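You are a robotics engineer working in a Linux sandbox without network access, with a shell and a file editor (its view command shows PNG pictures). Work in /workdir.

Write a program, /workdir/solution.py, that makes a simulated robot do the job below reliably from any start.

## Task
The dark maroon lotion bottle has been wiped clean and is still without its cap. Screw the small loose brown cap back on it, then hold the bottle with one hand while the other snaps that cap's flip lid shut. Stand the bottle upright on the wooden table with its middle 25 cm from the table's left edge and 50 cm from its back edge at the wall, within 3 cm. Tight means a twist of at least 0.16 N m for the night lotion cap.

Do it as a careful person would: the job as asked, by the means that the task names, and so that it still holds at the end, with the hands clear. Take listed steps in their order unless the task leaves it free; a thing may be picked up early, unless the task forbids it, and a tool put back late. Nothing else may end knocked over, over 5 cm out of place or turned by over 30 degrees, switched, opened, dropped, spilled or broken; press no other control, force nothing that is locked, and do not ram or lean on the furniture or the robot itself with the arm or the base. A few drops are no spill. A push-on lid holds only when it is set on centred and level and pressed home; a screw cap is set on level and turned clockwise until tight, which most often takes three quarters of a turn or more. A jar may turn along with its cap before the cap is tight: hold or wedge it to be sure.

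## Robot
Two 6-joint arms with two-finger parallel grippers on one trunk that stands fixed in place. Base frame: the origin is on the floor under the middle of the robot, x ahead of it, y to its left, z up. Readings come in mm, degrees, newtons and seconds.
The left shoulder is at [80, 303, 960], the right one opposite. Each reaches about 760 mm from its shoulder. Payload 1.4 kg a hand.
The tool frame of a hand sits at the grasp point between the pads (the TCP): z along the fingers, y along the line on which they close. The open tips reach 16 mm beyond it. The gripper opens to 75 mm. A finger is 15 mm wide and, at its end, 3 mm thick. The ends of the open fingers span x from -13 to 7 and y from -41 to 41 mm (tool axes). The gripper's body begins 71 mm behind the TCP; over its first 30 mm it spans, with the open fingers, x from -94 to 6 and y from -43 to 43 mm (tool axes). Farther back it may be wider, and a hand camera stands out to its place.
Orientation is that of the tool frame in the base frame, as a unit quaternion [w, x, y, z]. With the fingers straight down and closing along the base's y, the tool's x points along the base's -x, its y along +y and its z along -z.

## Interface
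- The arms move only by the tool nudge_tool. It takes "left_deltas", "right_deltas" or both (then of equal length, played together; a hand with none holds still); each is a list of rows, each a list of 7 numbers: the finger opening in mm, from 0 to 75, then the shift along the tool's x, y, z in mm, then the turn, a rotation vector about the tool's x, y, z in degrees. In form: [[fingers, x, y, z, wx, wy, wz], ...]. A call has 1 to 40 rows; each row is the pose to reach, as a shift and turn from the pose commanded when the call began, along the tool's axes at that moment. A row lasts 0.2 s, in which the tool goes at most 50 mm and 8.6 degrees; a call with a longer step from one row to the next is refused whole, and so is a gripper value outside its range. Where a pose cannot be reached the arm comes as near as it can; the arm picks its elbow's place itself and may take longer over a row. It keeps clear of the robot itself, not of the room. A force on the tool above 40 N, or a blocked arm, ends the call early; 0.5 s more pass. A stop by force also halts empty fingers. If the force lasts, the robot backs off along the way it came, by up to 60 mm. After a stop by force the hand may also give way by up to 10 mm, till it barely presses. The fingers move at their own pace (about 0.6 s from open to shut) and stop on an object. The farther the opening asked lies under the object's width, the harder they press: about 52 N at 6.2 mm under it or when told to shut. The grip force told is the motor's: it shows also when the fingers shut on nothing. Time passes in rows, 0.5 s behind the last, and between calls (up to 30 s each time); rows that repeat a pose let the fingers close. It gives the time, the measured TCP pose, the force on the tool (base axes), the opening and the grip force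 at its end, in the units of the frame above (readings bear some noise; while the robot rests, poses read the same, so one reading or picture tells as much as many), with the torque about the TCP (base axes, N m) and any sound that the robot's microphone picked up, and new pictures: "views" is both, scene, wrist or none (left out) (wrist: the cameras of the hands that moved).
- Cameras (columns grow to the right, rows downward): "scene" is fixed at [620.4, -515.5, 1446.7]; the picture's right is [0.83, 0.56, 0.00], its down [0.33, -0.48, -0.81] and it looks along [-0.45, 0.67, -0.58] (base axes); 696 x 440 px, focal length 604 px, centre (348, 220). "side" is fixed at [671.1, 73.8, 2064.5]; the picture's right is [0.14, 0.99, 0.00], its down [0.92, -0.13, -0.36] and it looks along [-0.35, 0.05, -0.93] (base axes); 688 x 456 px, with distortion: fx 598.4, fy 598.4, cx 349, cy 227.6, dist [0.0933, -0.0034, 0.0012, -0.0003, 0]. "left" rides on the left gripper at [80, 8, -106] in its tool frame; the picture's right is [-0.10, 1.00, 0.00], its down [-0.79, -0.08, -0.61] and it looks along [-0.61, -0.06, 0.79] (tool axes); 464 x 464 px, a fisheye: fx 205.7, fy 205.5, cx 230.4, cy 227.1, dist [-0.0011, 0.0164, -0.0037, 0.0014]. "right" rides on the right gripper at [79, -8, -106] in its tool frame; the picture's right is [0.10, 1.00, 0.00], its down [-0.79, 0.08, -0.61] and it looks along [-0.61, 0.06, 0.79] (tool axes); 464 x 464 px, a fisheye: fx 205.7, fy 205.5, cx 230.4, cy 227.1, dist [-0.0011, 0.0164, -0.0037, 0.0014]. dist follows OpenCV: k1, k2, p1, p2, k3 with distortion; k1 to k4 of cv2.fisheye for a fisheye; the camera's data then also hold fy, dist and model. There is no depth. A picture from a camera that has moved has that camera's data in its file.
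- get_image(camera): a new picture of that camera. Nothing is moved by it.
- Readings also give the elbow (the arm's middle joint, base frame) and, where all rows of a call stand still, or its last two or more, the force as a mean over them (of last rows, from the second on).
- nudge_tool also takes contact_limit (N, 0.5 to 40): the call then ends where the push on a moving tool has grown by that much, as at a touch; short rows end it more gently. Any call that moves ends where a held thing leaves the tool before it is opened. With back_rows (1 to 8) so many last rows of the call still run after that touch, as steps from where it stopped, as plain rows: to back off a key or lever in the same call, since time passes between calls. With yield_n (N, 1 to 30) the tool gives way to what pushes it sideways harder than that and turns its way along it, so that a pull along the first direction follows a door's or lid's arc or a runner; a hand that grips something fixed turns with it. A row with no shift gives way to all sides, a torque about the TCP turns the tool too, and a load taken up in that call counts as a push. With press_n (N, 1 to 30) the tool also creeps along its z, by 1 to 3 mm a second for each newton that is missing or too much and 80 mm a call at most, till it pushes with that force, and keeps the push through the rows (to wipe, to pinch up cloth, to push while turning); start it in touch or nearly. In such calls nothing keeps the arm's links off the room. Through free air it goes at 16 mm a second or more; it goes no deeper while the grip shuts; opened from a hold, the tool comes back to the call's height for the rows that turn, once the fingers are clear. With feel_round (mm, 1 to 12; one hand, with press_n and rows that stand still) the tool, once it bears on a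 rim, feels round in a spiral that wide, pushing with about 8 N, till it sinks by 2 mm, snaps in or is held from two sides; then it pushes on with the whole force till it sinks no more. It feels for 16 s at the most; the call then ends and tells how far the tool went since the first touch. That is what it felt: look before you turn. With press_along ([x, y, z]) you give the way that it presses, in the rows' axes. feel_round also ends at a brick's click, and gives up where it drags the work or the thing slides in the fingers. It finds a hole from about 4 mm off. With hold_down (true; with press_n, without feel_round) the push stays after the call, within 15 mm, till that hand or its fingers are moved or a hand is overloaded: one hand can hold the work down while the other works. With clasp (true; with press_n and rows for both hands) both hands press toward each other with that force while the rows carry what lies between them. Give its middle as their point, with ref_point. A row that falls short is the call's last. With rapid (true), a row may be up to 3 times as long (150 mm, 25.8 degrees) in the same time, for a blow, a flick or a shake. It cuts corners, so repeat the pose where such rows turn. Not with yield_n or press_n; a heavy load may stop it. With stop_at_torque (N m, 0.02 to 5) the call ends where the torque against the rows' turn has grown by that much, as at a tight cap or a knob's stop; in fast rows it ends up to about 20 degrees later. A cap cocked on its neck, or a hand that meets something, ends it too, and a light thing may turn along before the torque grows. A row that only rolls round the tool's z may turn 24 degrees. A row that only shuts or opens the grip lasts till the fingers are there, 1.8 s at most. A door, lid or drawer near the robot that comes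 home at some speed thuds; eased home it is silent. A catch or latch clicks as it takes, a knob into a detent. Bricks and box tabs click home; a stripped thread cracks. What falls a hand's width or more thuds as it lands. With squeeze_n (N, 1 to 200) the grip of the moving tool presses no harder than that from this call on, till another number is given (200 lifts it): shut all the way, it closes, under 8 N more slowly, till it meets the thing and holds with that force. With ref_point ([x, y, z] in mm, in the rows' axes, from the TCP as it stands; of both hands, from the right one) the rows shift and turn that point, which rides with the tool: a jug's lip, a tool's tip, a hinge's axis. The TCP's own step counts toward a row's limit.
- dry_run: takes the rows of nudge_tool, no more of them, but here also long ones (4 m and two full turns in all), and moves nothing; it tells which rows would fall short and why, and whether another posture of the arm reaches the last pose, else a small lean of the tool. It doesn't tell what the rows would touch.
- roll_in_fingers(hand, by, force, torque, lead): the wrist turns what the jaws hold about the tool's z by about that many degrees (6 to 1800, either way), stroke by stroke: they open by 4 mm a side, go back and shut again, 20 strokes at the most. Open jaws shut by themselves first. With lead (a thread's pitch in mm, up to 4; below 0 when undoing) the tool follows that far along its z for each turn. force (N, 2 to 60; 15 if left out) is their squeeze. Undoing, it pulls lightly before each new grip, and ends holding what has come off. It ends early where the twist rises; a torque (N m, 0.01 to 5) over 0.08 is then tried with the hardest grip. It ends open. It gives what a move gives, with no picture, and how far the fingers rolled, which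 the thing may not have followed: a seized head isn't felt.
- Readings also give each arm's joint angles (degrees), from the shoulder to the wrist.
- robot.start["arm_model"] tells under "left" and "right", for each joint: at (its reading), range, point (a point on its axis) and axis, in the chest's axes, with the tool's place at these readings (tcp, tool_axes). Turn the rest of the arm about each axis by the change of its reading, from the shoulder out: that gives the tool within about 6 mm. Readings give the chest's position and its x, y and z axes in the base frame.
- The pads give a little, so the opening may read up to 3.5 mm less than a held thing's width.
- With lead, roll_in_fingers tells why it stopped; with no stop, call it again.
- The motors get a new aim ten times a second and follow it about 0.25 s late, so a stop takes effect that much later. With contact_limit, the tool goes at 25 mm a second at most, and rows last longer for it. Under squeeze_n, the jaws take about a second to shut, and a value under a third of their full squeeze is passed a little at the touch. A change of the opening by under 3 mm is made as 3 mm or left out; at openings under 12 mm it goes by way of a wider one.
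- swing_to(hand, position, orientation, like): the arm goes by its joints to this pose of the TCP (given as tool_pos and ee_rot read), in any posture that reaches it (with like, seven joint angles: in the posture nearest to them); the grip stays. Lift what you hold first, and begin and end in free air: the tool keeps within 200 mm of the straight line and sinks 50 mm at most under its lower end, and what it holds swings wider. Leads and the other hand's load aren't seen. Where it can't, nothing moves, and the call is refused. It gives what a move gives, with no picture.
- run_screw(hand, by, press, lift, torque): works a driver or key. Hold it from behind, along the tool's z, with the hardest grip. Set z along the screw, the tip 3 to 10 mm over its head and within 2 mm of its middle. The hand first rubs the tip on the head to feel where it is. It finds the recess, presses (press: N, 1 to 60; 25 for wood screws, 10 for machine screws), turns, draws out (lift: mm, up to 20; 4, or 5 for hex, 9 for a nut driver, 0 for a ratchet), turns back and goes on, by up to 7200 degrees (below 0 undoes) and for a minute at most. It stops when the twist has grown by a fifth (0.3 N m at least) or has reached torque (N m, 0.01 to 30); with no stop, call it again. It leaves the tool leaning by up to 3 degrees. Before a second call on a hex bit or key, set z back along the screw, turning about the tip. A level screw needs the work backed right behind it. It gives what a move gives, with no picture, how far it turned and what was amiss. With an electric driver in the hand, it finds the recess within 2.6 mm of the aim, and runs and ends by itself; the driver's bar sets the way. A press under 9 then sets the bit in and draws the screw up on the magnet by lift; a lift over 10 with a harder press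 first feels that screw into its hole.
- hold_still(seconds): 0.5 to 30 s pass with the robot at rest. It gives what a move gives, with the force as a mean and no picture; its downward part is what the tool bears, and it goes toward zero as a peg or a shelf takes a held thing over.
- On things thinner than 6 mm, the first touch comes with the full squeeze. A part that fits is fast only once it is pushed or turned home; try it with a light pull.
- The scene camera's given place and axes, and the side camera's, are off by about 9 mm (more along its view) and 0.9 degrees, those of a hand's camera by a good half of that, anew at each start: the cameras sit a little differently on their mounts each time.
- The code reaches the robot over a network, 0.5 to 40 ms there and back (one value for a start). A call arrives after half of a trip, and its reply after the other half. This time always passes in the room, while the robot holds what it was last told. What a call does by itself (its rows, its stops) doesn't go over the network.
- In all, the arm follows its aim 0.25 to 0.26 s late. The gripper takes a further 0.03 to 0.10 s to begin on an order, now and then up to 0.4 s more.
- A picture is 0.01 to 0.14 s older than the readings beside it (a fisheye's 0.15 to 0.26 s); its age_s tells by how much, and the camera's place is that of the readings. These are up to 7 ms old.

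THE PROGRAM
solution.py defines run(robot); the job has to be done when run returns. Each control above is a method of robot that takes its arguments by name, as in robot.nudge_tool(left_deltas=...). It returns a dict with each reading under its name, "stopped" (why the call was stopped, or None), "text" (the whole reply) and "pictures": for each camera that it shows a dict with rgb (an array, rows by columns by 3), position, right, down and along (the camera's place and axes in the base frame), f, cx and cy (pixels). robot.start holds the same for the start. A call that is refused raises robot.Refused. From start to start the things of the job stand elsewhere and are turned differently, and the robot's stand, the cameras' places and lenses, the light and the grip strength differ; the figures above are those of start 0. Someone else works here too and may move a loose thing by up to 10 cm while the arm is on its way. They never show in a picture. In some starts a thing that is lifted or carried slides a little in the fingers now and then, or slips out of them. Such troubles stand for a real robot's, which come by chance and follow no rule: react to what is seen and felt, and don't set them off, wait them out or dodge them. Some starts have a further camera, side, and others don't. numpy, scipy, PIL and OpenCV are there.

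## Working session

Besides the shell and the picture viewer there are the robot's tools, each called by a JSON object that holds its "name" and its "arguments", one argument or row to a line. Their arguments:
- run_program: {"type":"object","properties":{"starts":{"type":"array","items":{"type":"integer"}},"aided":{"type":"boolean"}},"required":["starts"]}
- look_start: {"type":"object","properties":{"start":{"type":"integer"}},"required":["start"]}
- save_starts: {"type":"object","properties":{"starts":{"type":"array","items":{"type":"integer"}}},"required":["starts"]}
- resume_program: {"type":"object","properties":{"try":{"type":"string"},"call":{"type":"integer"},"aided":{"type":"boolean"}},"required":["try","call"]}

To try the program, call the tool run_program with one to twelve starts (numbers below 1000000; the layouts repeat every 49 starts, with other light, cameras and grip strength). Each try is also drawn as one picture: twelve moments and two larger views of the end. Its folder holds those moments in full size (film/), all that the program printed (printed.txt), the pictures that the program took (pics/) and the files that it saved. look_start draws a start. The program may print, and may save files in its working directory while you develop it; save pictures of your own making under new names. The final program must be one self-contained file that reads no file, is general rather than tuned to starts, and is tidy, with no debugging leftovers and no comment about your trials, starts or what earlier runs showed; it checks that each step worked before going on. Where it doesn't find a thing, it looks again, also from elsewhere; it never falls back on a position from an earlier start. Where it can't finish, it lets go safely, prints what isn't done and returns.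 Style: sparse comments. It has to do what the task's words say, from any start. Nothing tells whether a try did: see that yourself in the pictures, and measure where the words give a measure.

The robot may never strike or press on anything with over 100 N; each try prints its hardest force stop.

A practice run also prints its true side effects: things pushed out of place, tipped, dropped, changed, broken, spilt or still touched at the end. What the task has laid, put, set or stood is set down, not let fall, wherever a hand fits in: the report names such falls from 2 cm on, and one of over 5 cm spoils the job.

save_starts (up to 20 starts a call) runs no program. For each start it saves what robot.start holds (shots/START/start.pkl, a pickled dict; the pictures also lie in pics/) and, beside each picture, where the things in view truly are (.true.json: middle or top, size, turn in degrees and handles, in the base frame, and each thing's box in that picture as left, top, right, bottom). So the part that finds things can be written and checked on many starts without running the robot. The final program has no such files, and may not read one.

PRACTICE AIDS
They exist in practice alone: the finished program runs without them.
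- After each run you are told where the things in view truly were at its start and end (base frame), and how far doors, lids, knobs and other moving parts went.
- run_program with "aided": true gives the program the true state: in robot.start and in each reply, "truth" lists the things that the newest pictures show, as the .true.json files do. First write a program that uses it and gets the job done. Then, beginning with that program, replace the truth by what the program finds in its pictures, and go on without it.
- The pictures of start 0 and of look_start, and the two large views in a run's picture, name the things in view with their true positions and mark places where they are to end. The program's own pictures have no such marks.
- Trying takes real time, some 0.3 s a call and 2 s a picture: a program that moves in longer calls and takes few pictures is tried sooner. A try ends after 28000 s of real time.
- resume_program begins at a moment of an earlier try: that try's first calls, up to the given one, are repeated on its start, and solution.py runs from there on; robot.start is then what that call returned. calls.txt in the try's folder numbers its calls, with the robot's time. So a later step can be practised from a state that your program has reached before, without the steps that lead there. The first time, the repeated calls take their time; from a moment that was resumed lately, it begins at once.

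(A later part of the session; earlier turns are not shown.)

{"name": "run_program", "arguments": {
  "starts": [3055,3056,3057,3058,3060,3061,3062,3064,3065,3066,3068,3069]
}}

```text
start 3055: the program ran to its end; ended at 353 s after 302 calls; force stops 0; side effects: none; picture: runs/034_start3055/film.png
truly, at the start (base frame, mm): night lotion bottle middle [610.0, -165.0, 815.0], turned 12.0 degrees; night lotion flip lid middle [502.0, -50.0, 783.0], turned to 100.0 degrees (shut 0.0, open 150.0); wooden table top [547.0, -330.0, 750.0], turned -90.0 degrees; night lotion cap middle [481.0, -50.0, 759.0], turned -90.0 degrees
truly, at the end (base frame, mm): night lotion bottle middle [554.0, 48.0, 815.0], turned -26.0 degrees; night lotion flip lid middle [554.0, 48.0, 893.0], turned to -0.0 degrees (shut 0.0, open 150.0); wooden table top [547.0, -330.0, 750.0], turned -90.0 degrees; crumpled wet wipe middle [594.0, -376.0, 762.0], its own corners [[528.0, -337.0, 778.0], [560.0, -413.0, 753.0], [630.0, -430.0, 770.0], [619.0, -333.0, 753.0]], 54% lying open; fresh wet wipe middle [639.0, -491.0, 760.0], its own corners [[564.0, -473.0, 760.0], [564.0, -510.0, 760.0], [714.0, -510.0, 760.0], [714.0, -472.0, 760.0]], 65% lying open; pack of wet wipes middle [640.0, -492.0, 759.0]; plastic basket middle [673.0, -444.0, 788.0], turned -90.0 degrees
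truly, parts that move: night lotion flip lid turns from 0 (shut) to 150 (open) degrees: 100 at the start, -0 to 100.4 on the way, -0 at the end; elbow rub flip lid turns from 0 (shut) to 150 (open) degrees: -0 at the start, -0 to -0 on the way, -0 at the end; hand lotion flip lid turns from 0 (shut) to 150 (open) degrees: -0 at the start, -0 to -0 on the way, -0 at the end; foot talc flip lid turns from 0 (shut) to 150 (open) degrees: -0 at the start, -0 to -0 on the way, -0 at the end
Done.

start 3056: the program ran to its end; ended at 358 s after 306 calls; force stops 0; side effects: none; picture: runs/034_start3056/film.png
truly, at the start (base frame, mm): night lotion bottle middle [463.0, -209.0, 815.0], turned 175.0 degrees; night lotion flip lid middle [383.0, -50.0, 783.0], turned to 100.0 degrees (shut 0.0, open 150.0); wooden table top [497.0, -330.0, 750.0], turned -90.0 degrees; night lotion cap middle [362.0, -50.0, 759.0], turned -90.0 degrees; crumpled wet wipe middle [544.0, -376.0, 762.0], its own corners [[478.0, -337.0, 778.0], [510.0, -413.0, 753.0], [580.0, -430.0, 770.0], [569.0, -333.0, 753.0]], 54% lying open; plastic basket middle [623.0, -444.0, 788.0], turned -90.0 degrees; fresh wet wipe middle [589.0, -491.0, 760.0], its own corners [[514.0, -473.0, 760.0], [514.0, -510.0, 760.0], [664.0, -510.0, 760.0], [664.0, -472.0, 760.0]], 65% lying open; pack of wet wipes middle [590.0, -492.0, 759.0]; folded wet wipe middle [658.0, -370.0, 755.0], its own corners [[625.0, -332.0, 753.0], [624.0, -332.0, 753.0], [625.0, -333.0, 754.0], [626.0, -333.0, 754.0]], 27% lying open
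truly, at the end (base frame, mm): night lotion bottle middle [501.0, 51.0, 815.0], turned 153.0 degrees; night lotion flip lid middle [501.0, 51.0, 893.0], turned to -0.0 degrees (shut 0.0, open 150.0); wooden table top [497.0, -330.0, 750.0], turned -90.0 degrees; crumpled wet wipe middle [544.0, -376.0, 762.0], its own corners [[478.0, -337.0, 778.0], [510.0, -413.0, 753.0], [580.0, -430.0, 770.0], [569.0, -333.0, 753.0]], 54% lying open; fresh wet wipe middle [589.0, -491.0, 760.0], its own corners [[514.0, -473.0, 760.0], [514.0, -510.0, 760.0], [664.0, -510.0, 760.0], [664.0, -472.0, 760.0]], 65% lying open; pack of wet wipes middle [590.0, -492.0, 759.0]; plastic basket middle [623.0, -444.0, 788.0], turned -90.0 degrees; night lotion cap middle [501.0, 51.0, 880.0], turned -39.0 degrees; folded wet wipe middle [658.0, -370.0, 755.0], its own corners [[625.0, -332.0, 753.0], [624.0, -332.0, 753.0], [625.0, -333.0, 754.0], [626.0, -333.0, 754.0]], 27% lying open
truly, parts that move: night lotion flip lid turns from 0 (shut) to 150 (open) degrees: 100 at the start, -0 to 100.4 on the way, -0 at the end; elbow rub flip lid turns from 0 (shut) to 150 (open) degrees: -0 at the start, -0 to -0 on the way, -0 at the end; hand lotion flip lid turns from 0 (shut) to 150 (open) degrees: -0 at the start, -0 to -0 on the way, -0 at the end; foot talc flip lid turns from 0 (shut) to 150 (open) degrees: -0 at the start, -0 to -0 on the way, -0 at the end
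Done.

start 3057: the program ran to its end; ended at 365 s after 319 calls; force stops 0; side effects: none; picture: runs/034_start3057/film.png
truly, at the start (base frame, mm): night lotion bottle middle [598.0, -147.0, 815.0], turned -129.0 degrees; night lotion flip lid middle [562.0, -50.0, 783.0], turned to 100.0 degrees (shut 0.0, open 150.0); wooden table top [597.0, -330.0, 750.0], turned -90.0 degrees; night lotion cap middle [541.0, -50.0, 759.0], turned -90.0 degrees; crumpled wet wipe middle [644.0, -376.0, 762.0], its own corners [[578.0, -337.0, 778.0], [610.0, -413.0, 753.0], [680.0, -430.0, 770.0], [669.0, -333.0, 753.0]], 54% lying open
truly, at the end (base frame, mm): night lotion bottle middle [605.0, 52.0, 815.0], turned 158.0 degrees; night lotion flip lid middle [605.0, 52.0, 893.0], turned to -0.0 degrees (shut 0.0, open 150.0); wooden table top [597.0, -330.0, 750.0], turned -90.0 degrees; crumpled wet wipe middle [644.0, -376.0, 762.0], its own corners [[578.0, -337.0, 778.0], [610.0, -413.0, 753.0], [680.0, -430.0, 770.0], [669.0, -333.0, 753.0]], 54% lying open
truly, parts that move: night lotion flip lid turns from 0 (shut) to 150 (open) degrees: 100 at the start, -0 to 100.4 on the way, -0 at the end; hand lotion flip lid turns from 0 (shut) to 150 (open) degrees: -0 at the start, -0 to -0 on the way, -0 at the end; foot talc flip lid turns from 0 (shut) to 150 (open) degrees: -0 at the start, -0 to -0 on the way, -0 at the end; elbow rub flip lid turns from 0 (shut) to 150 (open) degrees: -0 at the start, -0 to -0 on the way, -0 at the end
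Done.

start 3058: the program ran to its end; ended at 354 s after 303 calls; force stops 0; side effects: none; picture: runs/034_start3058/film.png
truly, at the start (base frame, mm): night lotion bottle middle [486.0, -81.0, 815.0], turned -134.0 degrees; night lotion flip lid middle [371.0, 123.0, 783.0], turned to 100.0 degrees (shut 0.0, open 150.0); wooden table top [548.0, -330.0, 750.0], turned -90.0 degrees; night lotion cap middle [350.0, 123.0, 759.0], turned -90.0 degrees; crumpled wet wipe middle [594.0, -376.0, 762.0], its own corners [[528.0, -337.0, 778.0], [560.0, -413.0, 753.0], [630.0, -430.0, 770.0], [619.0, -333.0, 753.0]], 54% lying open; fresh wet wipe middle [640.0, -491.0, 760.0], its own corners [[564.0, -472.0, 760.0], [565.0, -510.0, 760.0], [715.0, -510.0, 760.0], [714.0, -472.0, 760.0]], 65% lying open; pack of wet wipes middle [640.0, -492.0, 759.0]
truly, at the end (base frame, mm): night lotion bottle middle [549.0, 52.0, 815.0], turned 148.0 degrees; night lotion flip lid middle [549.0, 52.0, 893.0], turned to -0.0 degrees (shut 0.0, open 150.0); wooden table top [548.0, -330.0, 750.0], turned -90.0 degrees; crumpled wet wipe middle [594.0, -376.0, 762.0], its own corners [[528.0, -337.0, 778.0], [560.0, -413.0, 753.0], [630.0, -430.0, 770.0], [619.0, -333.0, 753.0]], 54% lying open; fresh wet wipe middle [640.0, -491.0, 760.0], its own corners [[564.0, -472.0, 760.0], [565.0, -510.0, 760.0], [715.0, -510.0, 760.0], [714.0, -472.0, 760.0]], 65% lying open; pack of wet wipes middle [640.0, -492.0, 759.0]; night lotion cap middle [549.0, 52.0, 880.0], turned -51.0 degrees; plastic basket middle [673.0, -443.0, 788.0], turned -90.0 degrees
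truly, parts that move: night lotion flip lid turns from 0 (shut) to 150 (open) degrees: 100 at the start, -0 to 100.4 on the way, -0 at the end; elbow rub flip lid turns from 0 (shut) to 150 (open) degrees: -0 at the start, -0 to -0 on the way, -0 at the end; hand lotion flip lid turns from 0 (shut) to 150 (open) degrees: -0 at the start, -0 to -0 on the way, -0 at the end; foot talc flip lid turns from 0 (shut) to 150 (open) degrees: -0 at the start, -0 to -0 on the way, -0 at the end
Done.

start 3060: the program ran to its end; ended at 361 s after 310 calls; force stops 0; side effects: none; picture: runs/034_start3060/film.png
truly, at the start (base frame, mm): night lotion bottle middle [453.0, -217.0, 815.0], turned 40.0 degrees; night lotion flip lid middle [432.0, 0.0, 783.0], turned to 100.0 degrees (shut 0.0, open 150.0); wooden table top [547.0, -280.0, 750.0], turned -90.0 degrees; night lotion cap middle [411.0, 0.0, 759.0], turned -90.0 degrees
truly, at the end (base frame, mm): night lotion bottle middle [553.0, 101.0, 815.0], turned -26.0 degrees; night lotion flip lid middle [553.0, 101.0, 893.0], turned to -0.0 degrees (shut 0.0, open 150.0); wooden table top [547.0, -280.0, 750.0], turned -90.0 degrees; crumpled wet wipe middle [594.0, -326.0, 762.0], its own corners [[528.0, -287.0, 778.0], [560.0, -363.0, 753.0], [630.0, -380.0, 770.0], [619.0, -283.0, 753.0]], 54% lying open; night lotion cap middle [553.0, 101.0, 880.0], turned -39.0 degrees; fresh wet wipe middle [639.0, -441.0, 760.0], its own corners [[564.0, -423.0, 760.0], [564.0, -460.0, 760.0], [714.0, -460.0, 760.0], [714.0, -422.0, 760.0]], 65% lying open; pack of wet wipes middle [640.0, -442.0, 759.0]; plastic basket middle [673.0, -394.0, 788.0], turned -90.0 degrees
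truly, parts that move: night lotion flip lid turns from 0 (shut) to 150 (open) degrees: 100 at the start, -0 to 100.6 on the way, -0 at the end; elbow rub flip lid turns from 0 (shut) to 150 (open) degrees: -0 at the start, -0 to -0 on the way, -0 at the end; hand lotion flip lid turns from 0 (shut) to 150 (open) degrees: -0 at the start, -0 to -0 on the way, -0 at the end; foot talc flip lid turns from 0 (shut) to 150 (open) degrees: -0 at the start, -0 to -0 on the way, -0 at the end
Done.

start 3061: the program ran to its end; ended at 346 s after 299 calls; force stops 0; side effects: none; picture: runs/034_start3061/film.png
truly, at the start (base frame, mm): night lotion bottle middle [436.0, -181.0, 815.0], turned 166.0 degrees; night lotion flip lid middle [302.0, -50.0, 783.0], turned to 100.0 degrees (shut 0.0, open 150.0); wooden table top [547.0, -330.0, 750.0], turned -90.0 degrees; night lotion cap middle [281.0, -50.0, 759.0], turned -90.0 degrees; crumpled wet wipe middle [594.0, -376.0, 762.0], its own corners [[528.0, -337.0, 778.0], [560.0, -413.0, 753.0], [630.0, -430.0, 770.0], [619.0, -333.0, 753.0]], 54% lying open
truly, at the end (base frame, mm): night lotion bottle middle [554.0, 53.0, 815.0], turned 155.0 degrees; night lotion flip lid middle [554.0, 53.0, 893.0], turned to -0.0 degrees (shut 0.0, open 150.0); wooden table top [547.0, -330.0, 750.0], turned -90.0 degrees; crumpled wet wipe middle [594.0, -376.0, 762.0], its own corners [[528.0, -337.0, 778.0], [560.0, -413.0, 753.0], [630.0, -430.0, 770.0], [619.0, -333.0, 753.0]], 54% lying open; fresh wet wipe middle [639.0, -491.0, 760.0], its own corners [[564.0, -473.0, 760.0], [564.0, -510.0, 760.0], [714.0, -510.0, 760.0], [714.0, -472.0, 760.0]], 65% lying open; pack of wet wipes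 middle [640.0, -492.0, 759.0]
truly, parts that move: night lotion flip lid turns from 0 (shut) to 150 (open) degrees: 100 at the start, -0 to 100.4 on the way, -0 at the end; elbow rub flip lid turns from 0 (shut) to 150 (open) degrees: -0 at the start, -0 to -0 on the way, -0 at the end; hand lotion flip lid turns from 0 (shut) to 150 (open) degrees: -0 at the start, -0 to -0 on the way, -0 at the end; foot talc flip lid turns from 0 (shut) to 150 (open) degrees: -0 at the start, -0 to -0 on the way, -0 at the end
Done.

start 3062: the program ran to its end; ended at 364 s after 308 calls; force stops 0; side effects: none; picture: runs/034_start3062/film.png
truly, at the start (base frame, mm): night lotion bottle middle [391.0, -21.0, 815.0], turned -114.0 degrees; night lotion flip lid middle [371.0, 131.0, 783.0], turned to 100.0 degrees (shut 0.0, open 150.0); wooden table top [547.0, -280.0, 750.0], turned -90.0 degrees; night lotion cap middle [350.0, 131.0, 759.0], turned -90.0 degrees
truly, at the end (base frame, mm): night lotion bottle middle [554.0, 103.0, 815.0], turned -29.0 degrees; night lotion flip lid middle [554.0, 102.0, 893.0], turned to -0.0 degrees (shut 0.0, open 150.0); wooden table top [547.0, -280.0, 750.0], turned -90.0 degrees; crumpled wet wipe middle [594.0, -326.0, 762.0], its own corners [[528.0, -287.0, 778.0], [560.0, -363.0, 753.0], [630.0, -380.0, 770.0], [619.0, -283.0, 753.0]], 54% lying open; fresh wet wipe middle [639.0, -441.0, 760.0], its own corners [[564.0, -423.0, 760.0], [564.0, -460.0, 760.0], [714.0, -460.0, 760.0], [714.0, -422.0, 760.0]], 65% lying open; pack of wet wipes middle [640.0, -442.0, 759.0]; night lotion cap middle [554.0, 103.0, 880.0], turned -38.0 degrees; plastic basket middle [673.0, -394.0, 788.0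], turned -90.0 degrees
truly, parts that move: night lotion flip lid turns from 0 (shut) to 150 (open) degrees: 100 at the start, -0 to 100.4 on the way, -0 at the end; elbow rub flip lid turns from 0 (shut) to 150 (open) degrees: -0 at the start, -0 to -0 on the way, -0 at the end; hand lotion flip lid turns from 0 (shut) to 150 (open) degrees: -0 at the start, -0 to -0 on the way, -0 at the end; foot talc flip lid turns from 0 (shut) to 150 (open) degrees: -0 at the start, -0 to -0 on the way, -0 at the end
Done.

start 3064: the program ran to its end; ended at 357 s after 302 calls; force stops 0; side effects: none; picture: runs/034_start3064/film.png
truly, at the start (base frame, mm): night lotion bottle middle [386.0, -221.0, 815.0], turned 108.0 degrees; night lotion flip lid middle [421.0, -41.0, 783.0], turned to 100.0 degrees (shut 0.0, open 150.0); wooden table top [597.0, -280.0, 750.0], turned -90.0 degrees; night lotion cap middle [400.0, -41.0, 759.0], turned -90.0 degrees
truly, at the end (base frame, mm): night lotion bottle middle [597.0, 102.0, 815.0], turned 151.0 degrees; night lotion flip lid middle [597.0, 102.0, 893.0], turned to -0.0 degrees (shut 0.0, open 150.0); wooden table top [597.0, -280.0, 750.0], turned -90.0 degrees; crumpled wet wipe middle [644.0, -326.0, 762.0], its own corners [[578.0, -287.0, 778.0], [610.0, -363.0, 753.0], [680.0, -380.0, 770.0], [669.0, -283.0, 753.0]], 54% lying open; night lotion cap middle [597.0, 102.0, 880.0], turned -50.0 degrees
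truly, parts that move: night lotion flip lid turns from 0 (shut) to 150 (open) degrees: 100 at the start, -0 to 100.7 on the way, -0 at the end; elbow rub flip lid turns from 0 (shut) to 150 (open) degrees: -0 at the start, -0 to -0 on the way, -0 at the end; hand lotion flip lid turns from 0 (shut) to 150 (open) degrees: -0 at the start, -0 to -0 on the way, -0 at the end; foot talc flip lid turns from 0 (shut) to 150 (open) degrees: -0 at the start, -0 to -0 on the way, -0 at the end
Done.

start 3065: the program ran to its end; ended at 364 s after 307 calls; force stops 0; side effects: none; picture: runs/034_start3065/film.png
truly, at the start (base frame, mm): night lotion bottle middle [633.0, -138.0, 815.0], turned -24.0 degrees; night lotion flip lid middle [435.0, -60.0, 783.0], turned to 100.0 degrees (shut 0.0, open 150.0); wooden table top [868.0, -23.0, 750.0], turned -45.0 degrees; night lotion cap middle [420.0, -75.0, 759.0], turned -45.0 degrees
truly, at the end (base frame, mm): night lotion bottle middle [599.0, 249.0, 815.0], turned -24.0 degrees; night lotion flip lid middle [598.0, 249.0, 893.0], turned to -0.0 degrees (shut 0.0, open 150.0); wooden table top [868.0, -23.0, 750.0], turned -45.0 degrees; night lotion cap middle [599.0, 249.0, 880.0], turned -38.0 degrees
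truly, parts that move: night lotion flip lid turns from 0 (shut) to 150 (open) degrees: 100 at the start, -0 to 100.4 on the way, -0 at the end; elbow rub flip lid turns from 0 (shut) to 150 (open) degrees: -0 at the start, -0 to -0 on the way, -0 at the end; hand lotion flip lid turns from 0 (shut) to 150 (open) degrees: -0 at the start, -0 to -0 on the way, -0 at the end; foot talc flip lid turns from 0 (shut) to 150 (open) degrees: -0 at the start, -0 to -0 on the way, -0 at the end
Done.

start 3066: the program ran to its end; ended at 353 s after 304 calls; force stops 0; side effects: none; picture: runs/034_start3066/film.png
truly, at the start (base frame, mm): night lotion bottle middle [387.0, -216.0, 815.0], turned 90.0 degrees; night lotion flip lid middle [371.0, -71.0, 783.0], turned to 100.0 degrees (shut 0.0, open 150.0); wooden table top [547.0, -280.0, 750.0], turned -90.0 degrees; night lotion cap middle [350.0, -71.0, 759.0], turned -90.0 degrees; crumpled wet wipe middle [594.0, -326.0, 762.0], its own corners [[528.0, -287.0, 778.0], [560.0, -363.0, 753.0], [630.0, -380.0, 770.0], [619.0, -283.0, 753.0]], 54% lying open
truly, at the end (base frame, mm): night lotion bottle middle [549.0, 101.0, 815.0], turned 149.0 degrees; night lotion flip lid middle [549.0, 101.0, 893.0], turned to -0.0 degrees (shut 0.0, open 150.0); wooden table top [547.0, -280.0, 750.0], turned -90.0 degrees; crumpled wet wipe middle [594.0, -326.0, 762.0], its own corners [[528.0, -287.0, 778.0], [560.0, -363.0, 753.0], [630.0, -380.0, 770.0], [619.0, -283.0, 753.0]], 54% lying open; night lotion cap middle [549.0, 101.0, 880.0], turned -42.0 degrees; fresh wet wipe middle [639.0, -441.0, 760.0], its own corners [[564.0, -423.0, 760.0], [564.0, -460.0, 760.0], [714.0, -460.0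, 760.0], [714.0, -422.0, 760.0]], 65% lying open; pack of wet wipes middle [640.0, -442.0, 759.0]; plastic basket middle [673.0, -394.0, 788.0], turned -90.0 degrees
truly, parts that move: night lotion flip lid turns from 0 (shut) to 150 (open) degrees: 100 at the start, -0 to 100.4 on the way, -0 at the end; elbow rub flip lid turns from 0 (shut) to 150 (open) degrees: -0 at the start, -0 to -0 on the way, -0 at the end; hand lotion flip lid turns from 0 (shut) to 150 (open) degrees: -0 at the start, -0 to -0 on the way, -0 at the end; foot talc flip lid turns from 0 (shut) to 150 (open) degrees: -0 at the start, -0 to -0 on the way, -0 at the end
Done.

start 3068: the program ran to its end; ended at 345 s after 301 calls; force stops 0; side effects: none; picture: runs/034_start3068/film.png
truly, at the start (base frame, mm): night lotion bottle middle [591.0, -74.0, 815.0], turned 137.0 degrees; night lotion flip lid middle [551.0, 50.0, 783.0], turned to 100.0 degrees (shut 0.0, open 150.0); wooden table top [597.0, -230.0, 750.0], turned -90.0 degrees; night lotion cap middle [530.0, 50.0, 759.0], turned -90.0 degrees; crumpled wet wipe middle [644.0, -276.0, 762.0], its own corners [[578.0, -237.0, 778.0], [610.0, -313.0, 753.0], [680.0, -330.0, 770.0], [669.0, -233.0, 753.0]], 54% lying open
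truly, at the end (base frame, mm): night lotion bottle middle [600.0, 150.0, 815.0], turned 154.0 degrees; night lotion flip lid middle [599.0, 150.0, 893.0], turned to -0.0 degrees (shut 0.0, open 150.0); wooden table top [597.0, -230.0, 750.0], turned -90.0 degrees; night lotion cap middle [600.0, 150.0, 880.0], turned -50.0 degrees; crumpled wet wipe middle [644.0, -276.0, 762.0], its own corners [[578.0, -237.0, 778.0], [610.0, -313.0, 753.0], [680.0, -330.0, 770.0], [669.0, -233.0, 753.0]], 54% lying open
truly, parts that move: night lotion flip lid turns from 0 (shut) to 150 (open) degrees: 100 at the start, -0 to 100.4 on the way, -0 at the end; elbow rub flip lid turns from 0 (shut) to 150 (open) degrees: -0 at the start, -0 to -0 on the way, -0 at the end; hand lotion flip lid turns from 0 (shut) to 150 (open) degrees: -0 at the start, -0 to -0 on the way, -0 at the end; foot talc flip lid turns from 0 (shut) to 150 (open) degrees: -0 at the start, -0 to -0 on the way, -0 at the end
Done.

start 3069: the program ran to its end; ended at 361 s after 307 calls; force stops 0; side effects: none; picture: runs/034_start3069/film.png
truly, at the start (base frame, mm): night lotion bottle middle [613.0, -192.0, 815.0], turned 162.0 degrees; night lotion flip lid middle [442.0, 0.0, 783.0], turned to 100.0 degrees (shut 0.0, open 150.0); wooden table top [547.0, -280.0, 750.0], turned -90.0 degrees; night lotion cap middle [421.0, 0.0, 759.0], turned -90.0 degrees; crumpled wet wipe middle [594.0, -326.0, 762.0], its own corners [[528.0, -287.0, 778.0], [560.0, -363.0, 753.0], [630.0, -380.0, 770.0], [619.0, -283.0, 753.0]], 54% lying open; plastic basket middle [673.0, -394.0, 788.0], turned -90.0 degrees; fresh wet wipe middle [639.0, -441.0, 760.0], its own corners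 [[564.0, -423.0, 760.0], [564.0, -460.0, 760.0], [714.0, -460.0, 760.0], [714.0, -422.0, 760.0]], 65% lying open; pack of wet wipes middle [640.0, -442.0, 759.0]
truly, at the end (base frame, mm): night lotion bottle middle [554.0, 102.0, 815.0], turned 157.0 degrees; night lotion flip lid middle [553.0, 102.0, 893.0], turned to -0.0 degrees (shut 0.0, open 150.0); wooden table top [547.0, -280.0, 750.0], turned -90.0 degrees; crumpled wet wipe middle [594.0, -326.0, 762.0], its own corners [[528.0, -287.0, 778.0], [560.0, -363.0, 753.0], [630.0, -380.0, 770.0], [619.0, -283.0, 753.0]], 54% lying open; night lotion cap middle [554.0, 102.0, 880.0], turned -42.0 degrees; fresh wet wipe middle [639.0, -441.0, 760.0], its own corners [[564.0, -423.0, 760.0], [564.0, -460.0, 760.0], [714.0, -460.0, 760.0], [714.0, -422.0, 760.0]], 65% lying open; pack of wet wipes middle [640.0, -442.0, 759.0]; plastic basket middle [673.0, -394.0, 788.0], turned -90.0 degrees
truly, parts that move: night lotion flip lid turns from 0 (shut) to 150 (open) degrees: 100 at the start, -0 to 100.4 on the way, -0 at the end; elbow rub flip lid turns from 0 (shut) to 150 (open) degrees: -0 at the start, -0 to -0 on the way, -0 at the end; hand lotion flip lid turns from 0 (shut) to 150 (open) degrees: -0 at the start, -0 to -0 on the way, -0 at the end; foot talc flip lid turns from 0 (shut) to 150 (open) degrees: -0 at the start, -0 to -0 on the way, -0 at the end
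Done.
```

{"name": "run_program", "arguments": {
  "starts": [3070,3072,3073,3074,3076,3077,3078,3080,3081,3082,3084,3085]
}}

```text
start 3070: the program ran to its end; ended at 348 s after 293 calls; force stops 0; side effects: none; picture: runs/035_start3070/film.png
truly, at the start (base frame, mm): night lotion bottle middle [431.0, -213.0, 815.0], turned 76.0 degrees; night lotion flip lid middle [436.0, -50.0, 783.0], turned to 100.0 degrees (shut 0.0, open 150.0); night lotion cap middle [415.0, -50.0, 759.0], turned -90.0 degrees; crumpled wet wipe middle [594.0, -376.0, 762.0], its own corners [[528.0, -337.0, 778.0], [560.0, -413.0, 753.0], [630.0, -430.0, 770.0], [619.0, -333.0, 753.0]], 54% lying open
truly, at the end (base frame, mm): night lotion bottle middle [555.0, 51.0, 815.0], turned -26.0 degrees; night lotion flip lid middle [555.0, 51.0, 893.0], turned to -0.0 degrees (shut 0.0, open 150.0); wooden table top [547.0, -330.0, 750.0], turned -90.0 degrees; crumpled wet wipe middle [594.0, -376.0, 762.0], its own corners [[528.0, -337.0, 778.0], [560.0, -413.0, 753.0], [630.0, -430.0, 770.0], [619.0, -333.0, 753.0]], 54% lying open; fresh wet wipe middle [639.0, -491.0, 760.0], its own corners [[564.0, -473.0, 760.0], [564.0, -510.0, 760.0], [714.0, -510.0, 760.0], [714.0, -472.0, 760.0]], 65% lying open; pack of wet wipes middle [640.0, -492.0, 759.0]; plastic basket middle [673.0, -444.0, 788.0], turned -90.0 degrees
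truly, parts that move: night lotion flip lid turns from 0 (shut) to 150 (open) degrees: 100 at the start, -0 to 100.6 on the way, -0 at the end; elbow rub flip lid turns from 0 (shut) to 150 (open) degrees: -0 at the start, -0 to -0 on the way, -0 at the end; hand lotion flip lid turns from 0 (shut) to 150 (open) degrees: -0 at the start, -0 to -0 on the way, -0 at the end; foot talc flip lid turns from 0 (shut) to 150 (open) degrees: -0 at the start, -0 to -0 on the way, -0 at the end
Trouble: the right hand cannot reach its aim
Done.

start 3072: the program ran to its end; ended at 346 s after 300 calls; force stops 0; side effects: none; picture: runs/035_start3072/film.png
truly, at the start (base frame, mm): night lotion bottle middle [401.0, 84.0, 815.0], turned -150.0 degrees; night lotion flip lid middle [224.0, 224.0, 783.0], turned to 100.0 degrees (shut 0.0, open 150.0); wooden table top [585.0, 189.0, 750.0], turned -45.0 degrees; elbow rub flip lid middle [513.0, 543.0, 893.0], turned to -0.0 degrees (shut 0.0, open 150.0); elbow rub cap middle [513.0, 543.0, 880.0], turned -49.0 degrees; night lotion cap middle [209.0, 209.0, 759.0], turned -45.0 degrees; hand lotion flip lid middle [580.0, 497.0, 880.0], turned to -0.0 degrees (shut 0.0, open 150.0); elbow rub bottle middle [513.0, 543.0, 815.0], turned -49.0 degrees; hand lotion cap middle [581.0, 497.0, 868.0], turned -45.0 degrees; hand lotion bottle middle [581.0, 497.0, 809.0], turned -45.0 degrees; foot talc flip lid middle [639.0, 450.0, 862.0], turned to -0.0 degrees (shut 0.0, open 150.0); foot talc cap middle [639.0, 450.0, 849.0], turned -48.0 degrees; foot talc bottle middle [639.0, 450.0, 800.0], turned -48.0 degrees
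truly, at the end (base frame, mm): night lotion bottle middle [316.0, 462.0, 815.0], turned 163.0 degrees; night lotion flip lid middle [316.0, 462.0, 893.0], turned to -0.0 degrees (shut 0.0, open 150.0); wooden table top [585.0, 189.0, 750.0], turned -45.0 degrees; night lotion cap middle [316.0, 462.0, 880.0], turned -46.0 degrees; elbow rub flip lid middle [513.0, 543.0, 893.0], turned to -0.0 degrees (shut 0.0, open 150.0); elbow rub cap middle [513.0, 543.0, 880.0], turned -49.0 degrees; elbow rub bottle middle [513.0, 543.0, 815.0], turned -49.0 degrees; hand lotion flip lid middle [580.0, 497.0, 880.0], turned to -0.0 degrees (shut 0.0, open 150.0); hand lotion cap middle [581.0, 497.0, 868.0], turned -45.0 degrees; hand lotion bottle middle [581.0, 497.0, 809.0], turned -45.0 degrees; foot talc flip lid middle [639.0, 450.0, 862.0], turned to -0.0 degrees (shut 0.0, open 150.0); foot talc cap middle [639.0, 450.0, 849.0], turned -48.0 degrees; foot talc bottle middle [639.0, 450.0, 800.0], turned -48.0 degrees
truly, parts that move: night lotion flip lid turns from 0 (shut) to 150 (open) degrees: 100 at the start, -0 to 100.4 on the way, -0 at the end; elbow rub flip lid turns from 0 (shut) to 150 (open) degrees: -0 at the start, -0 to -0 on the way, -0 at the end; hand lotion flip lid turns from 0 (shut) to 150 (open) degrees: -0 at the start, -0 to -0 on the way, -0 at the end; foot talc flip lid turns from 0 (shut) to 150 (open) degrees: -0 at the start, -0 to -0 on the way, -0 at the end
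Done.

start 3073: the program ran to its end; ended at 354 s after 307 calls; force stops 0; side effects: none; picture: runs/035_start3073/film.png
truly, at the start (base frame, mm): night lotion bottle middle [520.0, -85.0, 815.0], turned -34.0 degrees; night lotion flip lid middle [321.0, 63.0, 783.0], turned to 100.0 degrees (shut 0.0, open 150.0); wooden table top [497.0, -330.0, 750.0], turned -90.0 degrees; night lotion cap middle [300.0, 63.0, 759.0], turned -90.0 degrees; crumpled wet wipe middle [544.0, -376.0, 762.0], its own corners [[478.0, -337.0, 778.0], [510.0, -413.0, 753.0], [580.0, -430.0, 770.0], [569.0, -333.0, 753.0]], 54% lying open; fresh wet wipe middle [589.0, -491.0, 760.0], its own corners [[514.0, -473.0, 760.0], [514.0, -510.0, 760.0], [664.0, -510.0, 760.0], [664.0, -472.0, 760.0]], 65% lying open; pack of wet wipes middle [590.0, -492.0, 759.0]; plastic basket middle [623.0, -444.0, 788.0], turned -90.0 degrees
truly, at the end (base frame, mm): night lotion bottle middle [503.0, 51.0, 815.0], turned -23.0 degrees; night lotion flip lid middle [503.0, 51.0, 893.0], turned to -0.0 degrees (shut 0.0, open 150.0); wooden table top [497.0, -330.0, 750.0], turned -90.0 degrees; crumpled wet wipe middle [544.0, -376.0, 762.0], its own corners [[478.0, -337.0, 778.0], [510.0, -413.0, 753.0], [580.0, -430.0, 770.0], [569.0, -333.0, 753.0]], 54% lying open; fresh wet wipe middle [589.0, -491.0, 760.0], its own corners [[514.0, -473.0, 760.0], [514.0, -510.0, 760.0], [664.0, -510.0, 760.0], [664.0, -472.0, 760.0]], 65% lying open; pack of wet wipes middle [590.0, -492.0, 759.0]; plastic basket middle [623.0, -444.0, 788.0], turned -90.0 degrees; night lotion cap middle [503.0, 51.0, 880.0], turned -40.0 degrees; folded wet wipe middle [658.0,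 -370.0, 755.0], its own corners [[625.0, -332.0, 753.0], [624.0, -332.0, 753.0], [625.0, -333.0, 754.0], [626.0, -333.0, 754.0]], 27% lying open
truly, parts that move: night lotion flip lid turns from 0 (shut) to 150 (open) degrees: 100 at the start, -0 to 100.4 on the way, -0 at the end; elbow rub flip lid turns from 0 (shut) to 150 (open) degrees: -0 at the start, -0 to -0 on the way, -0 at the end; hand lotion flip lid turns from 0 (shut) to 150 (open) degrees: -0 at the start, -0 to -0 on the way, -0 at the end; foot talc flip lid turns from 0 (shut) to 150 (open) degrees: -0 at the start, -0 to -0 on the way, -0 at the end
Done.

start 3074: the program ran to its end; ended at 343 s after 297 calls; force stops 0; side effects: none; picture: runs/035_start3074/film.png
truly, at the start (base frame, mm): night lotion bottle middle [505.0, -172.0, 815.0], turned -95.0 degrees; night lotion flip lid middle [426.0, -50.0, 783.0], turned to 100.0 degrees (shut 0.0, open 150.0); wooden table top [497.0, -330.0, 750.0], turned -90.0 degrees; night lotion cap middle [405.0, -50.0, 759.0], turned -90.0 degrees; crumpled wet wipe middle [544.0, -376.0, 762.0], its own corners [[478.0, -337.0, 778.0], [510.0, -413.0, 753.0], [580.0, -430.0, 770.0], [569.0, -333.0, 753.0]], 54% lying open; plastic basket middle [623.0, -444.0, 788.0], turned -90.0 degrees; folded wet wipe middle [658.0, -370.0, 755.0], its own corners [[625.0, -332.0, 753.0], [624.0, -332.0, 753.0], [625.0, -333.0, 754.0], [626.0, -333.0, 754.0]], 27% lying open; fresh wet wipe middle [589.0, -491.0, 760.0], its own corners [[514.0, -473.0, 760.0], [514.0, -510.0, 760.0], [664.0, -510.0, 760.0], [664.0, -472.0, 760.0]], 65% lying open; pack of wet wipes middle [590.0, -492.0, 759.0]
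truly, at the end (base frame, mm): night lotion bottle middle [504.0, 50.0, 815.0], turned -32.0 degrees; night lotion flip lid middle [504.0, 50.0, 893.0], turned to -0.0 degrees (shut 0.0, open 150.0); wooden table top [497.0, -330.0, 750.0], turned -90.0 degrees; crumpled wet wipe middle [544.0, -376.0, 762.0], its own corners [[478.0, -337.0, 778.0], [510.0, -413.0, 753.0], [580.0, -430.0, 770.0], [569.0, -333.0, 753.0]], 54% lying open; fresh wet wipe middle [589.0, -491.0, 760.0], its own corners [[514.0, -473.0, 760.0], [514.0, -510.0, 760.0], [664.0, -510.0, 760.0], [664.0, -472.0, 760.0]], 65% lying open; pack of wet wipes middle [590.0, -492.0, 759.0]; plastic basket middle [623.0, -444.0, 788.0], turned -90.0 degrees; night lotion cap middle [504.0, 50.0, 880.0], turned -41.0 degrees; folded wet wipe middle [658.0, -370.0, 755.0], its own corners [[625.0, -332.0, 753.0], [624.0, -332.0, 753.0], [625.0, -333.0, 754.0], [626.0, -333.0, 754.0]], 27% lying open
truly, parts that move: night lotion flip lid turns from 0 (shut) to 150 (open) degrees: 100 at the start, -0 to 100.4 on the way, -0 at the end; elbow rub flip lid turns from 0 (shut) to 150 (open) degrees: -0 at the start, -0 to -0 on the way, -0 at the end; hand lotion flip lid turns from 0 (shut) to 150 (open) degrees: -0 at the start, -0 to -0 on the way, -0 at the end; foot talc flip lid turns from 0 (shut) to 150 (open) degrees: -0 at the start, -0 to -0 on the way, -0 at the end
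Done.

start 3076: the program ran to its end; ended at 316 s after 270 calls; force stops 0; side effects: none; picture: runs/035_start3076/film.png
truly, at the start (base frame, mm): night lotion bottle middle [418.0, -172.0, 815.0], turned -55.0 degrees; night lotion flip lid middle [405.0, 0.0, 783.0], turned to 100.0 degrees (shut 0.0, open 150.0); wooden table top [497.0, -280.0, 750.0], turned -90.0 degrees; night lotion cap middle [384.0, 0.0, 759.0], turned -90.0 degrees; crumpled wet wipe middle [544.0, -326.0, 762.0], its own corners [[478.0, -287.0, 778.0], [510.0, -363.0, 753.0], [580.0, -380.0, 770.0], [569.0, -283.0, 753.0]], 54% lying open; fresh wet wipe middle [589.0, -441.0, 760.0], its own corners [[514.0, -423.0, 760.0], [514.0, -460.0, 760.0], [664.0, -460.0, 760.0], [664.0, -422.0, 760.0]], 65% lying open; pack of wet wipes middle [590.0, -442.0, 759.0]; dish cloth middle [492.0, -742.0, 751.0], its own corners [[398.0, -643.0, 751.0], [393.0, -831.0, 751.0], [581.0, -838.0, 751.0], [587.0, -650.0, 751.0]], 100% lying open; plastic basket middle [623.0, -394.0, 788.0], turned -90.0 degrees
truly, at the end (base frame, mm): night lotion bottle middle [497.0, 102.0, 815.0], turned -24.0 degrees; night lotion flip lid middle [497.0, 102.0, 893.0], turned to -0.0 degrees (shut 0.0, open 150.0); wooden table top [497.0, -280.0, 750.0], turned -90.0 degrees; crumpled wet wipe middle [544.0, -326.0, 762.0], its own corners [[478.0, -287.0, 778.0], [510.0, -363.0, 753.0], [580.0, -380.0, 770.0], [569.0, -283.0, 753.0]], 54% lying open; fresh wet wipe middle [589.0, -441.0, 760.0], its own corners [[514.0, -423.0, 760.0], [514.0, -460.0, 760.0], [664.0, -460.0, 760.0], [664.0, -422.0, 760.0]], 65% lying open; pack of wet wipes middle [590.0, -442.0, 759.0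]; night lotion cap middle [497.0, 102.0, 880.0], turned -39.0 degrees; plastic basket middle [623.0, -394.0, 788.0], turned -90.0 degrees; folded wet wipe middle [658.0, -320.0, 755.0], its own corners [[625.0, -282.0, 753.0], [624.0, -282.0, 753.0], [625.0, -283.0, 754.0], [626.0, -283.0, 754.0]], 27% lying open
truly, parts that move: night lotion flip lid turns from 0 (shut) to 150 (open) degrees: 100 at the start, -0 to 100.4 on the way, -0 at the end; elbow rub flip lid turns from 0 (shut) to 150 (open) degrees: -0 at the start, -0 to -0 on the way, -0 at the end; hand lotion flip lid turns from 0 (shut) to 150 (open) degrees: -0 at the start, -0 to -0 on the way, -0 at the end; foot talc flip lid turns from 0 (shut) to 150 (open) degrees: -0 at the start, -0 to -0 on the way, -0 at the end
Done.

start 3077: the program ran to its end; ended at 342 s after 295 calls; force stops 0; side effects: none; picture: runs/035_start3077/film.png
truly, at the start (base frame, mm): night lotion bottle middle [322.0, -59.0, 815.0], turned -141.0 degrees; night lotion flip lid middle [321.0, 115.0, 783.0], turned to 100.0 degrees (shut 0.0, open 150.0); wooden table top [498.0, -280.0, 750.0], turned -90.0 degrees; night lotion cap middle [300.0, 115.0, 759.0], turned -90.0 degrees; crumpled wet wipe middle [544.0, -326.0, 762.0], its own corners [[478.0, -287.0, 778.0], [510.0, -363.0, 753.0], [580.0, -380.0, 770.0], [569.0, -283.0, 753.0]], 54% lying open
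truly, at the end (base frame, mm): night lotion bottle middle [499.0, 104.0, 815.0], turned 154.0 degrees; night lotion flip lid middle [499.0, 103.0, 893.0], turned to -0.0 degrees (shut 0.0, open 150.0); wooden table top [498.0, -280.0, 750.0], turned -90.0 degrees; crumpled wet wipe middle [544.0, -326.0, 762.0], its own corners [[478.0, -287.0, 778.0], [510.0, -363.0, 753.0], [580.0, -380.0, 770.0], [569.0, -283.0, 753.0]], 54% lying open; fresh wet wipe middle [590.0, -441.0, 760.0], its own corners [[514.0, -422.0, 760.0], [515.0, -460.0, 760.0], [665.0, -460.0, 760.0], [664.0, -422.0, 760.0]], 65% lying open; pack of wet wipes middle [590.0, -442.0, 759.0]; night lotion cap middle [499.0, 104.0, 880.0], turned -40.0 degrees; plastic basket middle [623.0, -393.0, 788.0], turned -90.0 degrees; folded wet wipe middle [658.0, -320.0, 755.0], its own corners [[625.0, -282.0, 753.0], [624.0, -282.0, 753.0], [625.0, -283.0, 754.0], [626.0, -282.0, 754.0]], 27% lying open
truly, parts that move: night lotion flip lid turns from 0 (shut) to 150 (open) degrees: 100 at the start, -0 to 100.4 on the way, -0 at the end; elbow rub flip lid turns from 0 (shut) to 150 (open) degrees: -0 at the start, -0 to -0 on the way, -0 at the end; hand lotion flip lid turns from 0 (shut) to 150 (open) degrees: -0 at the start, -0 to -0 on the way, -0 at the end; foot talc flip lid turns from 0 (shut) to 150 (open) degrees: -0 at the start, -0 to -0 on the way, -0 at the end
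Done.

start 3078: the program ran to its end; ended at 365 s after 303 calls; force stops 0; side effects: none; picture: runs/035_start3078/film.png
truly, at the start (base frame, mm): night lotion bottle middle [435.0, -134.0, 815.0], turned -59.0 degrees; night lotion flip lid middle [316.0, 0.0, 783.0], turned to 100.0 degrees (shut 0.0, open 150.0); wooden table top [647.0, -280.0, 750.0], turned -90.0 degrees; night lotion cap middle [295.0, 0.0, 759.0], turned -90.0 degrees
truly, at the end (base frame, mm): night lotion bottle middle [658.0, 102.0, 815.0], turned 157.0 degrees; night lotion flip lid middle [658.0, 102.0, 893.0], turned to -0.0 degrees (shut 0.0, open 150.0); wooden table top [647.0, -280.0, 750.0], turned -90.0 degrees
truly, parts that move: night lotion flip lid turns from 0 (shut) to 150 (open) degrees: 100 at the start, -0 to 100.4 on the way, -0 at the end; elbow rub flip lid turns from 0 (shut) to 150 (open) degrees: -0 at the start, -0 to -0 on the way, -0 at the end; hand lotion flip lid turns from 0 (shut) to 150 (open) degrees: -0 at the start, -0 to -0 on the way, -0 at the end; foot talc flip lid turns from 0 (shut) to 150 (open) degrees: -0 at the start, -0 to -0 on the way, -0 at the end
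Done.

start 3080: the program ran to its end; ended at 399 s after 335 calls; force stops 0; side effects: none; picture: runs/035_start3080/film.png
truly, at the start (base frame, mm): night lotion bottle middle [517.0, -202.0, 815.0], turned 160.0 degrees; night lotion flip lid middle [468.0, 0.0, 783.0], turned to 100.0 degrees (shut 0.0, open 150.0); wooden table top [497.0, -280.0, 750.0], turned -90.0 degrees; night lotion cap middle [447.0, 0.0, 759.0], turned -90.0 degrees; crumpled wet wipe middle [544.0, -326.0, 762.0], its own corners [[478.0, -287.0, 778.0], [510.0, -363.0, 753.0], [580.0, -380.0, 770.0], [569.0, -283.0, 753.0]], 54% lying open; fresh wet wipe middle [589.0, -441.0, 760.0], its own corners [[514.0, -423.0, 760.0], [514.0, -460.0, 760.0], [664.0, -460.0, 760.0], [664.0, -422.0, 760.0]], 65% lying open; pack of wet wipes middle [590.0, -442.0, 759.0]; dish cloth middle [492.0, -742.0, 751.0], its own corners [[398.0, -643.0, 751.0], [393.0, -831.0, 751.0], [581.0, -838.0, 751.0], [587.0, -650.0, 751.0]], 100% lying open; plastic basket middle [623.0, -394.0, 788.0], turned -90.0 degrees
truly, at the end (base frame, mm): night lotion bottle middle [501.0, 101.0, 815.0], turned 162.0 degrees; night lotion flip lid middle [501.0, 100.0, 893.0], turned to -0.0 degrees (shut 0.0, open 150.0); wooden table top [497.0, -280.0, 750.0], turned -90.0 degrees; crumpled wet wipe middle [544.0, -326.0, 762.0], its own corners [[478.0, -287.0, 778.0], [510.0, -363.0, 753.0], [580.0, -380.0, 770.0], [569.0, -283.0, 753.0]], 54% lying open; fresh wet wipe middle [589.0, -441.0, 760.0], its own corners [[514.0, -423.0, 760.0], [514.0, -460.0, 760.0], [664.0, -460.0, 760.0], [664.0, -422.0, 760.0]], 65% lying open; pack of wet wipes middle [590.0, -442.0, 759.0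]; night lotion cap middle [501.0, 101.0, 880.0], turned -59.0 degrees; plastic basket middle [623.0, -394.0, 788.0], turned -90.0 degrees; folded wet wipe middle [658.0, -320.0, 755.0], its own corners [[625.0, -282.0, 753.0], [624.0, -282.0, 753.0], [625.0, -283.0, 754.0], [626.0, -283.0, 754.0]], 27% lying open
truly, parts that move: night lotion flip lid turns from 0 (shut) to 150 (open) degrees: 100 at the start, -0 to 100.4 on the way, -0 at the end; elbow rub flip lid turns from 0 (shut) to 150 (open) degrees: -0 at the start, -0 to -0 on the way, -0 at the end; hand lotion flip lid turns from 0 (shut) to 150 (open) degrees: -0 at the start, -0 to -0 on the way, -0 at the end; foot talc flip lid turns from 0 (shut) to 150 (open) degrees: -0 at the start, -0 to -0 on the way, -0 at the end
Trouble: the fingers did not close well on the bottle
Done.

start 3081: the program ran to its end; ended at 357 s after 310 calls; force stops 0; side effects: none; picture: runs/035_start3081/film.png
truly, at the start (base frame, mm): night lotion bottle middle [420.0, -94.0, 815.0], turned -67.0 degrees; night lotion flip lid middle [421.0, 55.0, 783.0], turned to 100.0 degrees (shut 0.0, open 150.0); wooden table top [597.0, -280.0, 750.0], turned -90.0 degrees; night lotion cap middle [400.0, 55.0, 759.0], turned -90.0 degrees
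truly, at the end (base frame, mm): night lotion bottle middle [602.0, 105.0, 815.0], turned -24.0 degrees; night lotion flip lid middle [602.0, 105.0, 893.0], turned to -0.0 degrees (shut 0.0, open 150.0); wooden table top [597.0, -280.0, 750.0], turned -90.0 degrees; crumpled wet wipe middle [644.0, -326.0, 762.0], its own corners [[578.0, -287.0, 778.0], [610.0, -363.0, 753.0], [680.0, -380.0, 770.0], [669.0, -283.0, 753.0]], 54% lying open; night lotion cap middle [602.0, 105.0, 880.0], turned -41.0 degrees
truly, parts that move: night lotion flip lid turns from 0 (shut) to 150 (open) degrees: 100 at the start, -0 to 100.4 on the way, -0 at the end; elbow rub flip lid turns from 0 (shut) to 150 (open) degrees: -0 at the start, -0 to -0 on the way, -0 at the end; hand lotion flip lid turns from 0 (shut) to 150 (open) degrees: -0 at the start, -0 to -0 on the way, -0 at the end; foot talc flip lid turns from 0 (shut) to 150 (open) degrees: -0 at the start, -0 to -0 on the way, -0 at the end
Done.

start 3082: the program ran to its end; ended at 411 s after 358 calls; force stops 0; side effects: none; picture: runs/035_start3082/film.png
truly, at the start (base frame, mm): night lotion bottle middle [740.0, -110.0, 815.0], turned 79.0 degrees; night lotion flip lid middle [553.0, 50.0, 783.0], turned to 100.0 degrees (shut 0.0, open 150.0); wooden table top [547.0, -230.0, 750.0], turned -90.0 degrees; night lotion cap middle [532.0, 50.0, 759.0], turned -90.0 degrees; crumpled wet wipe middle [594.0, -276.0, 762.0], its own corners [[528.0, -237.0, 778.0], [560.0, -313.0, 753.0], [630.0, -330.0, 770.0], [619.0, -233.0, 753.0]], 54% lying open
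truly, at the end (base frame, mm): night lotion bottle middle [554.0, 153.0, 815.0], turned 157.0 degrees; night lotion flip lid middle [553.0, 153.0, 893.0], turned to -0.0 degrees (shut 0.0, open 150.0); wooden table top [547.0, -230.0, 750.0], turned -90.0 degrees; night lotion cap middle [554.0, 153.0, 880.0], turned -65.0 degrees; crumpled wet wipe middle [594.0, -276.0, 762.0], its own corners [[528.0, -237.0, 778.0], [560.0, -313.0, 753.0], [630.0, -330.0, 770.0], [619.0, -233.0, 753.0]], 54% lying open; fresh wet wipe middle [639.0, -391.0, 760.0], its own corners [[564.0, -373.0, 760.0], [564.0, -410.0, 760.0], [714.0, -410.0, 760.0], [714.0, -372.0, 760.0]], 65% lying open; pack of wet wipes middle [640.0, -392.0, 759.0]; plastic basket middle [673.0, -344.0, 788.0], turned -90.0 degrees
truly, parts that move: night lotion flip lid turns from 0 (shut) to 150 (open) degrees: 100 at the start, -0 to 100.5 on the way, -0 at the end; elbow rub flip lid turns from 0 (shut) to 150 (open) degrees: -0 at the start, -0 to -0 on the way, -0 at the end; foot talc flip lid turns from 0 (shut) to 150 (open) degrees: -0 at the start, -0 to -0 on the way, -0 at the end; hand lotion flip lid turns from 0 (shut) to 150 (open) degrees: -0 at the start, -0 to -0 on the way, -0 at the end
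Done.

start 3084: the program ran to its end; ended at 353 s after 310 calls; force stops 0; side effects: none; picture: runs/035_start3084/film.png
truly, at the start (base frame, mm): night lotion bottle middle [446.0, -88.0, 815.0], turned 77.0 degrees; night lotion flip lid middle [427.0, 50.0, 783.0], turned to 100.0 degrees (shut 0.0, open 150.0); wooden table top [547.0, -230.0, 750.0], turned -90.0 degrees; night lotion cap middle [406.0, 50.0, 759.0], turned -90.0 degrees; crumpled wet wipe middle [594.0, -276.0, 762.0], its own corners [[528.0, -237.0, 778.0], [560.0, -313.0, 753.0], [630.0, -330.0, 770.0], [619.0, -233.0, 753.0]], 54% lying open
truly, at the end (base frame, mm): night lotion bottle middle [556.0, 151.0, 815.0], turned 155.0 degrees; night lotion flip lid middle [556.0, 151.0, 893.0], turned to -0.0 degrees (shut 0.0, open 150.0); wooden table top [547.0, -230.0, 750.0], turned -90.0 degrees; night lotion cap middle [556.0, 151.0, 880.0], turned -39.0 degrees; crumpled wet wipe middle [594.0, -276.0, 762.0], its own corners [[528.0, -237.0, 778.0], [560.0, -313.0, 753.0], [630.0, -330.0, 770.0], [619.0, -233.0, 753.0]], 54% lying open; fresh wet wipe middle [639.0, -391.0, 760.0], its own corners [[564.0, -373.0, 760.0], [564.0, -410.0, 760.0], [714.0, -410.0, 760.0], [714.0, -372.0, 760.0]], 65% lying open; pack of wet wipes middle [640.0, -392.0, 759.0]
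truly, parts that move: night lotion flip lid turns from 0 (shut) to 150 (open) degrees: 100 at the start, -0 to 100.4 on the way, -0 at the end; elbow rub flip lid turns from 0 (shut) to 150 (open) degrees: -0 at the start, -0 to -0 on the way, -0 at the end; hand lotion flip lid turns from 0 (shut) to 150 (open) degrees: -0 at the start, -0 to -0 on the way, -0 at the end; foot talc flip lid turns from 0 (shut) to 150 (open) degrees: -0 at the start, -0 to -0 on the way, -0 at the end
Done.

start 3085: the program ran to its end; ended at 341 s after 296 calls; force stops 0; side effects: none; picture: runs/035_start3085/film.png
truly, at the start (base frame, mm): night lotion bottle middle [599.0, -72.0, 815.0], turned -102.0 degrees; night lotion flip lid middle [472.0, 50.0, 783.0], turned to 100.0 degrees (shut 0.0, open 150.0); wooden table top [497.0, -230.0, 750.0], turned -90.0 degrees; night lotion cap middle [451.0, 50.0, 759.0], turned -90.0 degrees; crumpled wet wipe middle [544.0, -276.0, 762.0], its own corners [[478.0, -237.0, 778.0], [510.0, -313.0, 753.0], [580.0, -330.0, 770.0], [569.0, -233.0, 753.0]], 54% lying open; plastic basket middle [623.0, -344.0, 788.0], turned -90.0 degrees
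truly, at the end (base frame, mm): night lotion bottle middle [505.0, 156.0, 815.0], turned -24.0 degrees; night lotion flip lid middle [505.0, 155.0, 893.0], turned to -0.0 degrees (shut 0.0, open 150.0); wooden table top [497.0, -230.0, 750.0], turned -90.0 degrees; night lotion cap middle [505.0, 156.0, 880.0], turned -36.0 degrees; crumpled wet wipe middle [544.0, -276.0, 762.0], its own corners [[478.0, -237.0, 778.0], [510.0, -313.0, 753.0], [580.0, -330.0, 770.0], [569.0, -233.0, 753.0]], 54% lying open; fresh wet wipe middle [589.0, -391.0, 760.0], its own corners [[514.0, -373.0, 760.0], [514.0, -410.0, 760.0], [664.0, -410.0, 760.0], [664.0, -372.0, 760.0]], 65% lying open; pack of wet wipes middle [590.0, -392.0, 759.0]; plastic basket middle [623.0, -344.0, 788.0], turned -90.0 degrees; dish cloth middle [493.0, -692.0, 751.0], its own corners [[398.0, -593.0, 751.0], [393.0, -781.0, 751.0], [581.0, -788.0, 751.0], [587.0, -600.0, 751.0]], 100% lying open
truly, parts that move: night lotion flip lid turns from 0 (shut) to 150 (open) degrees: 100 at the start, -0 to 100.4 on the way, -0 at the end; elbow rub flip lid turns from 0 (shut) to 150 (open) degrees: -0 at the start, -0 to -0 on the way, -0 at the end; hand lotion flip lid turns from 0 (shut) to 150 (open) degrees: -0 at the start, -0 to -0 on the way, -0 at the end; foot talc flip lid turns from 0 (shut) to 150 (open) degrees: -0 at the start, -0 to -0 on the way, -0 at the end
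Done.
```

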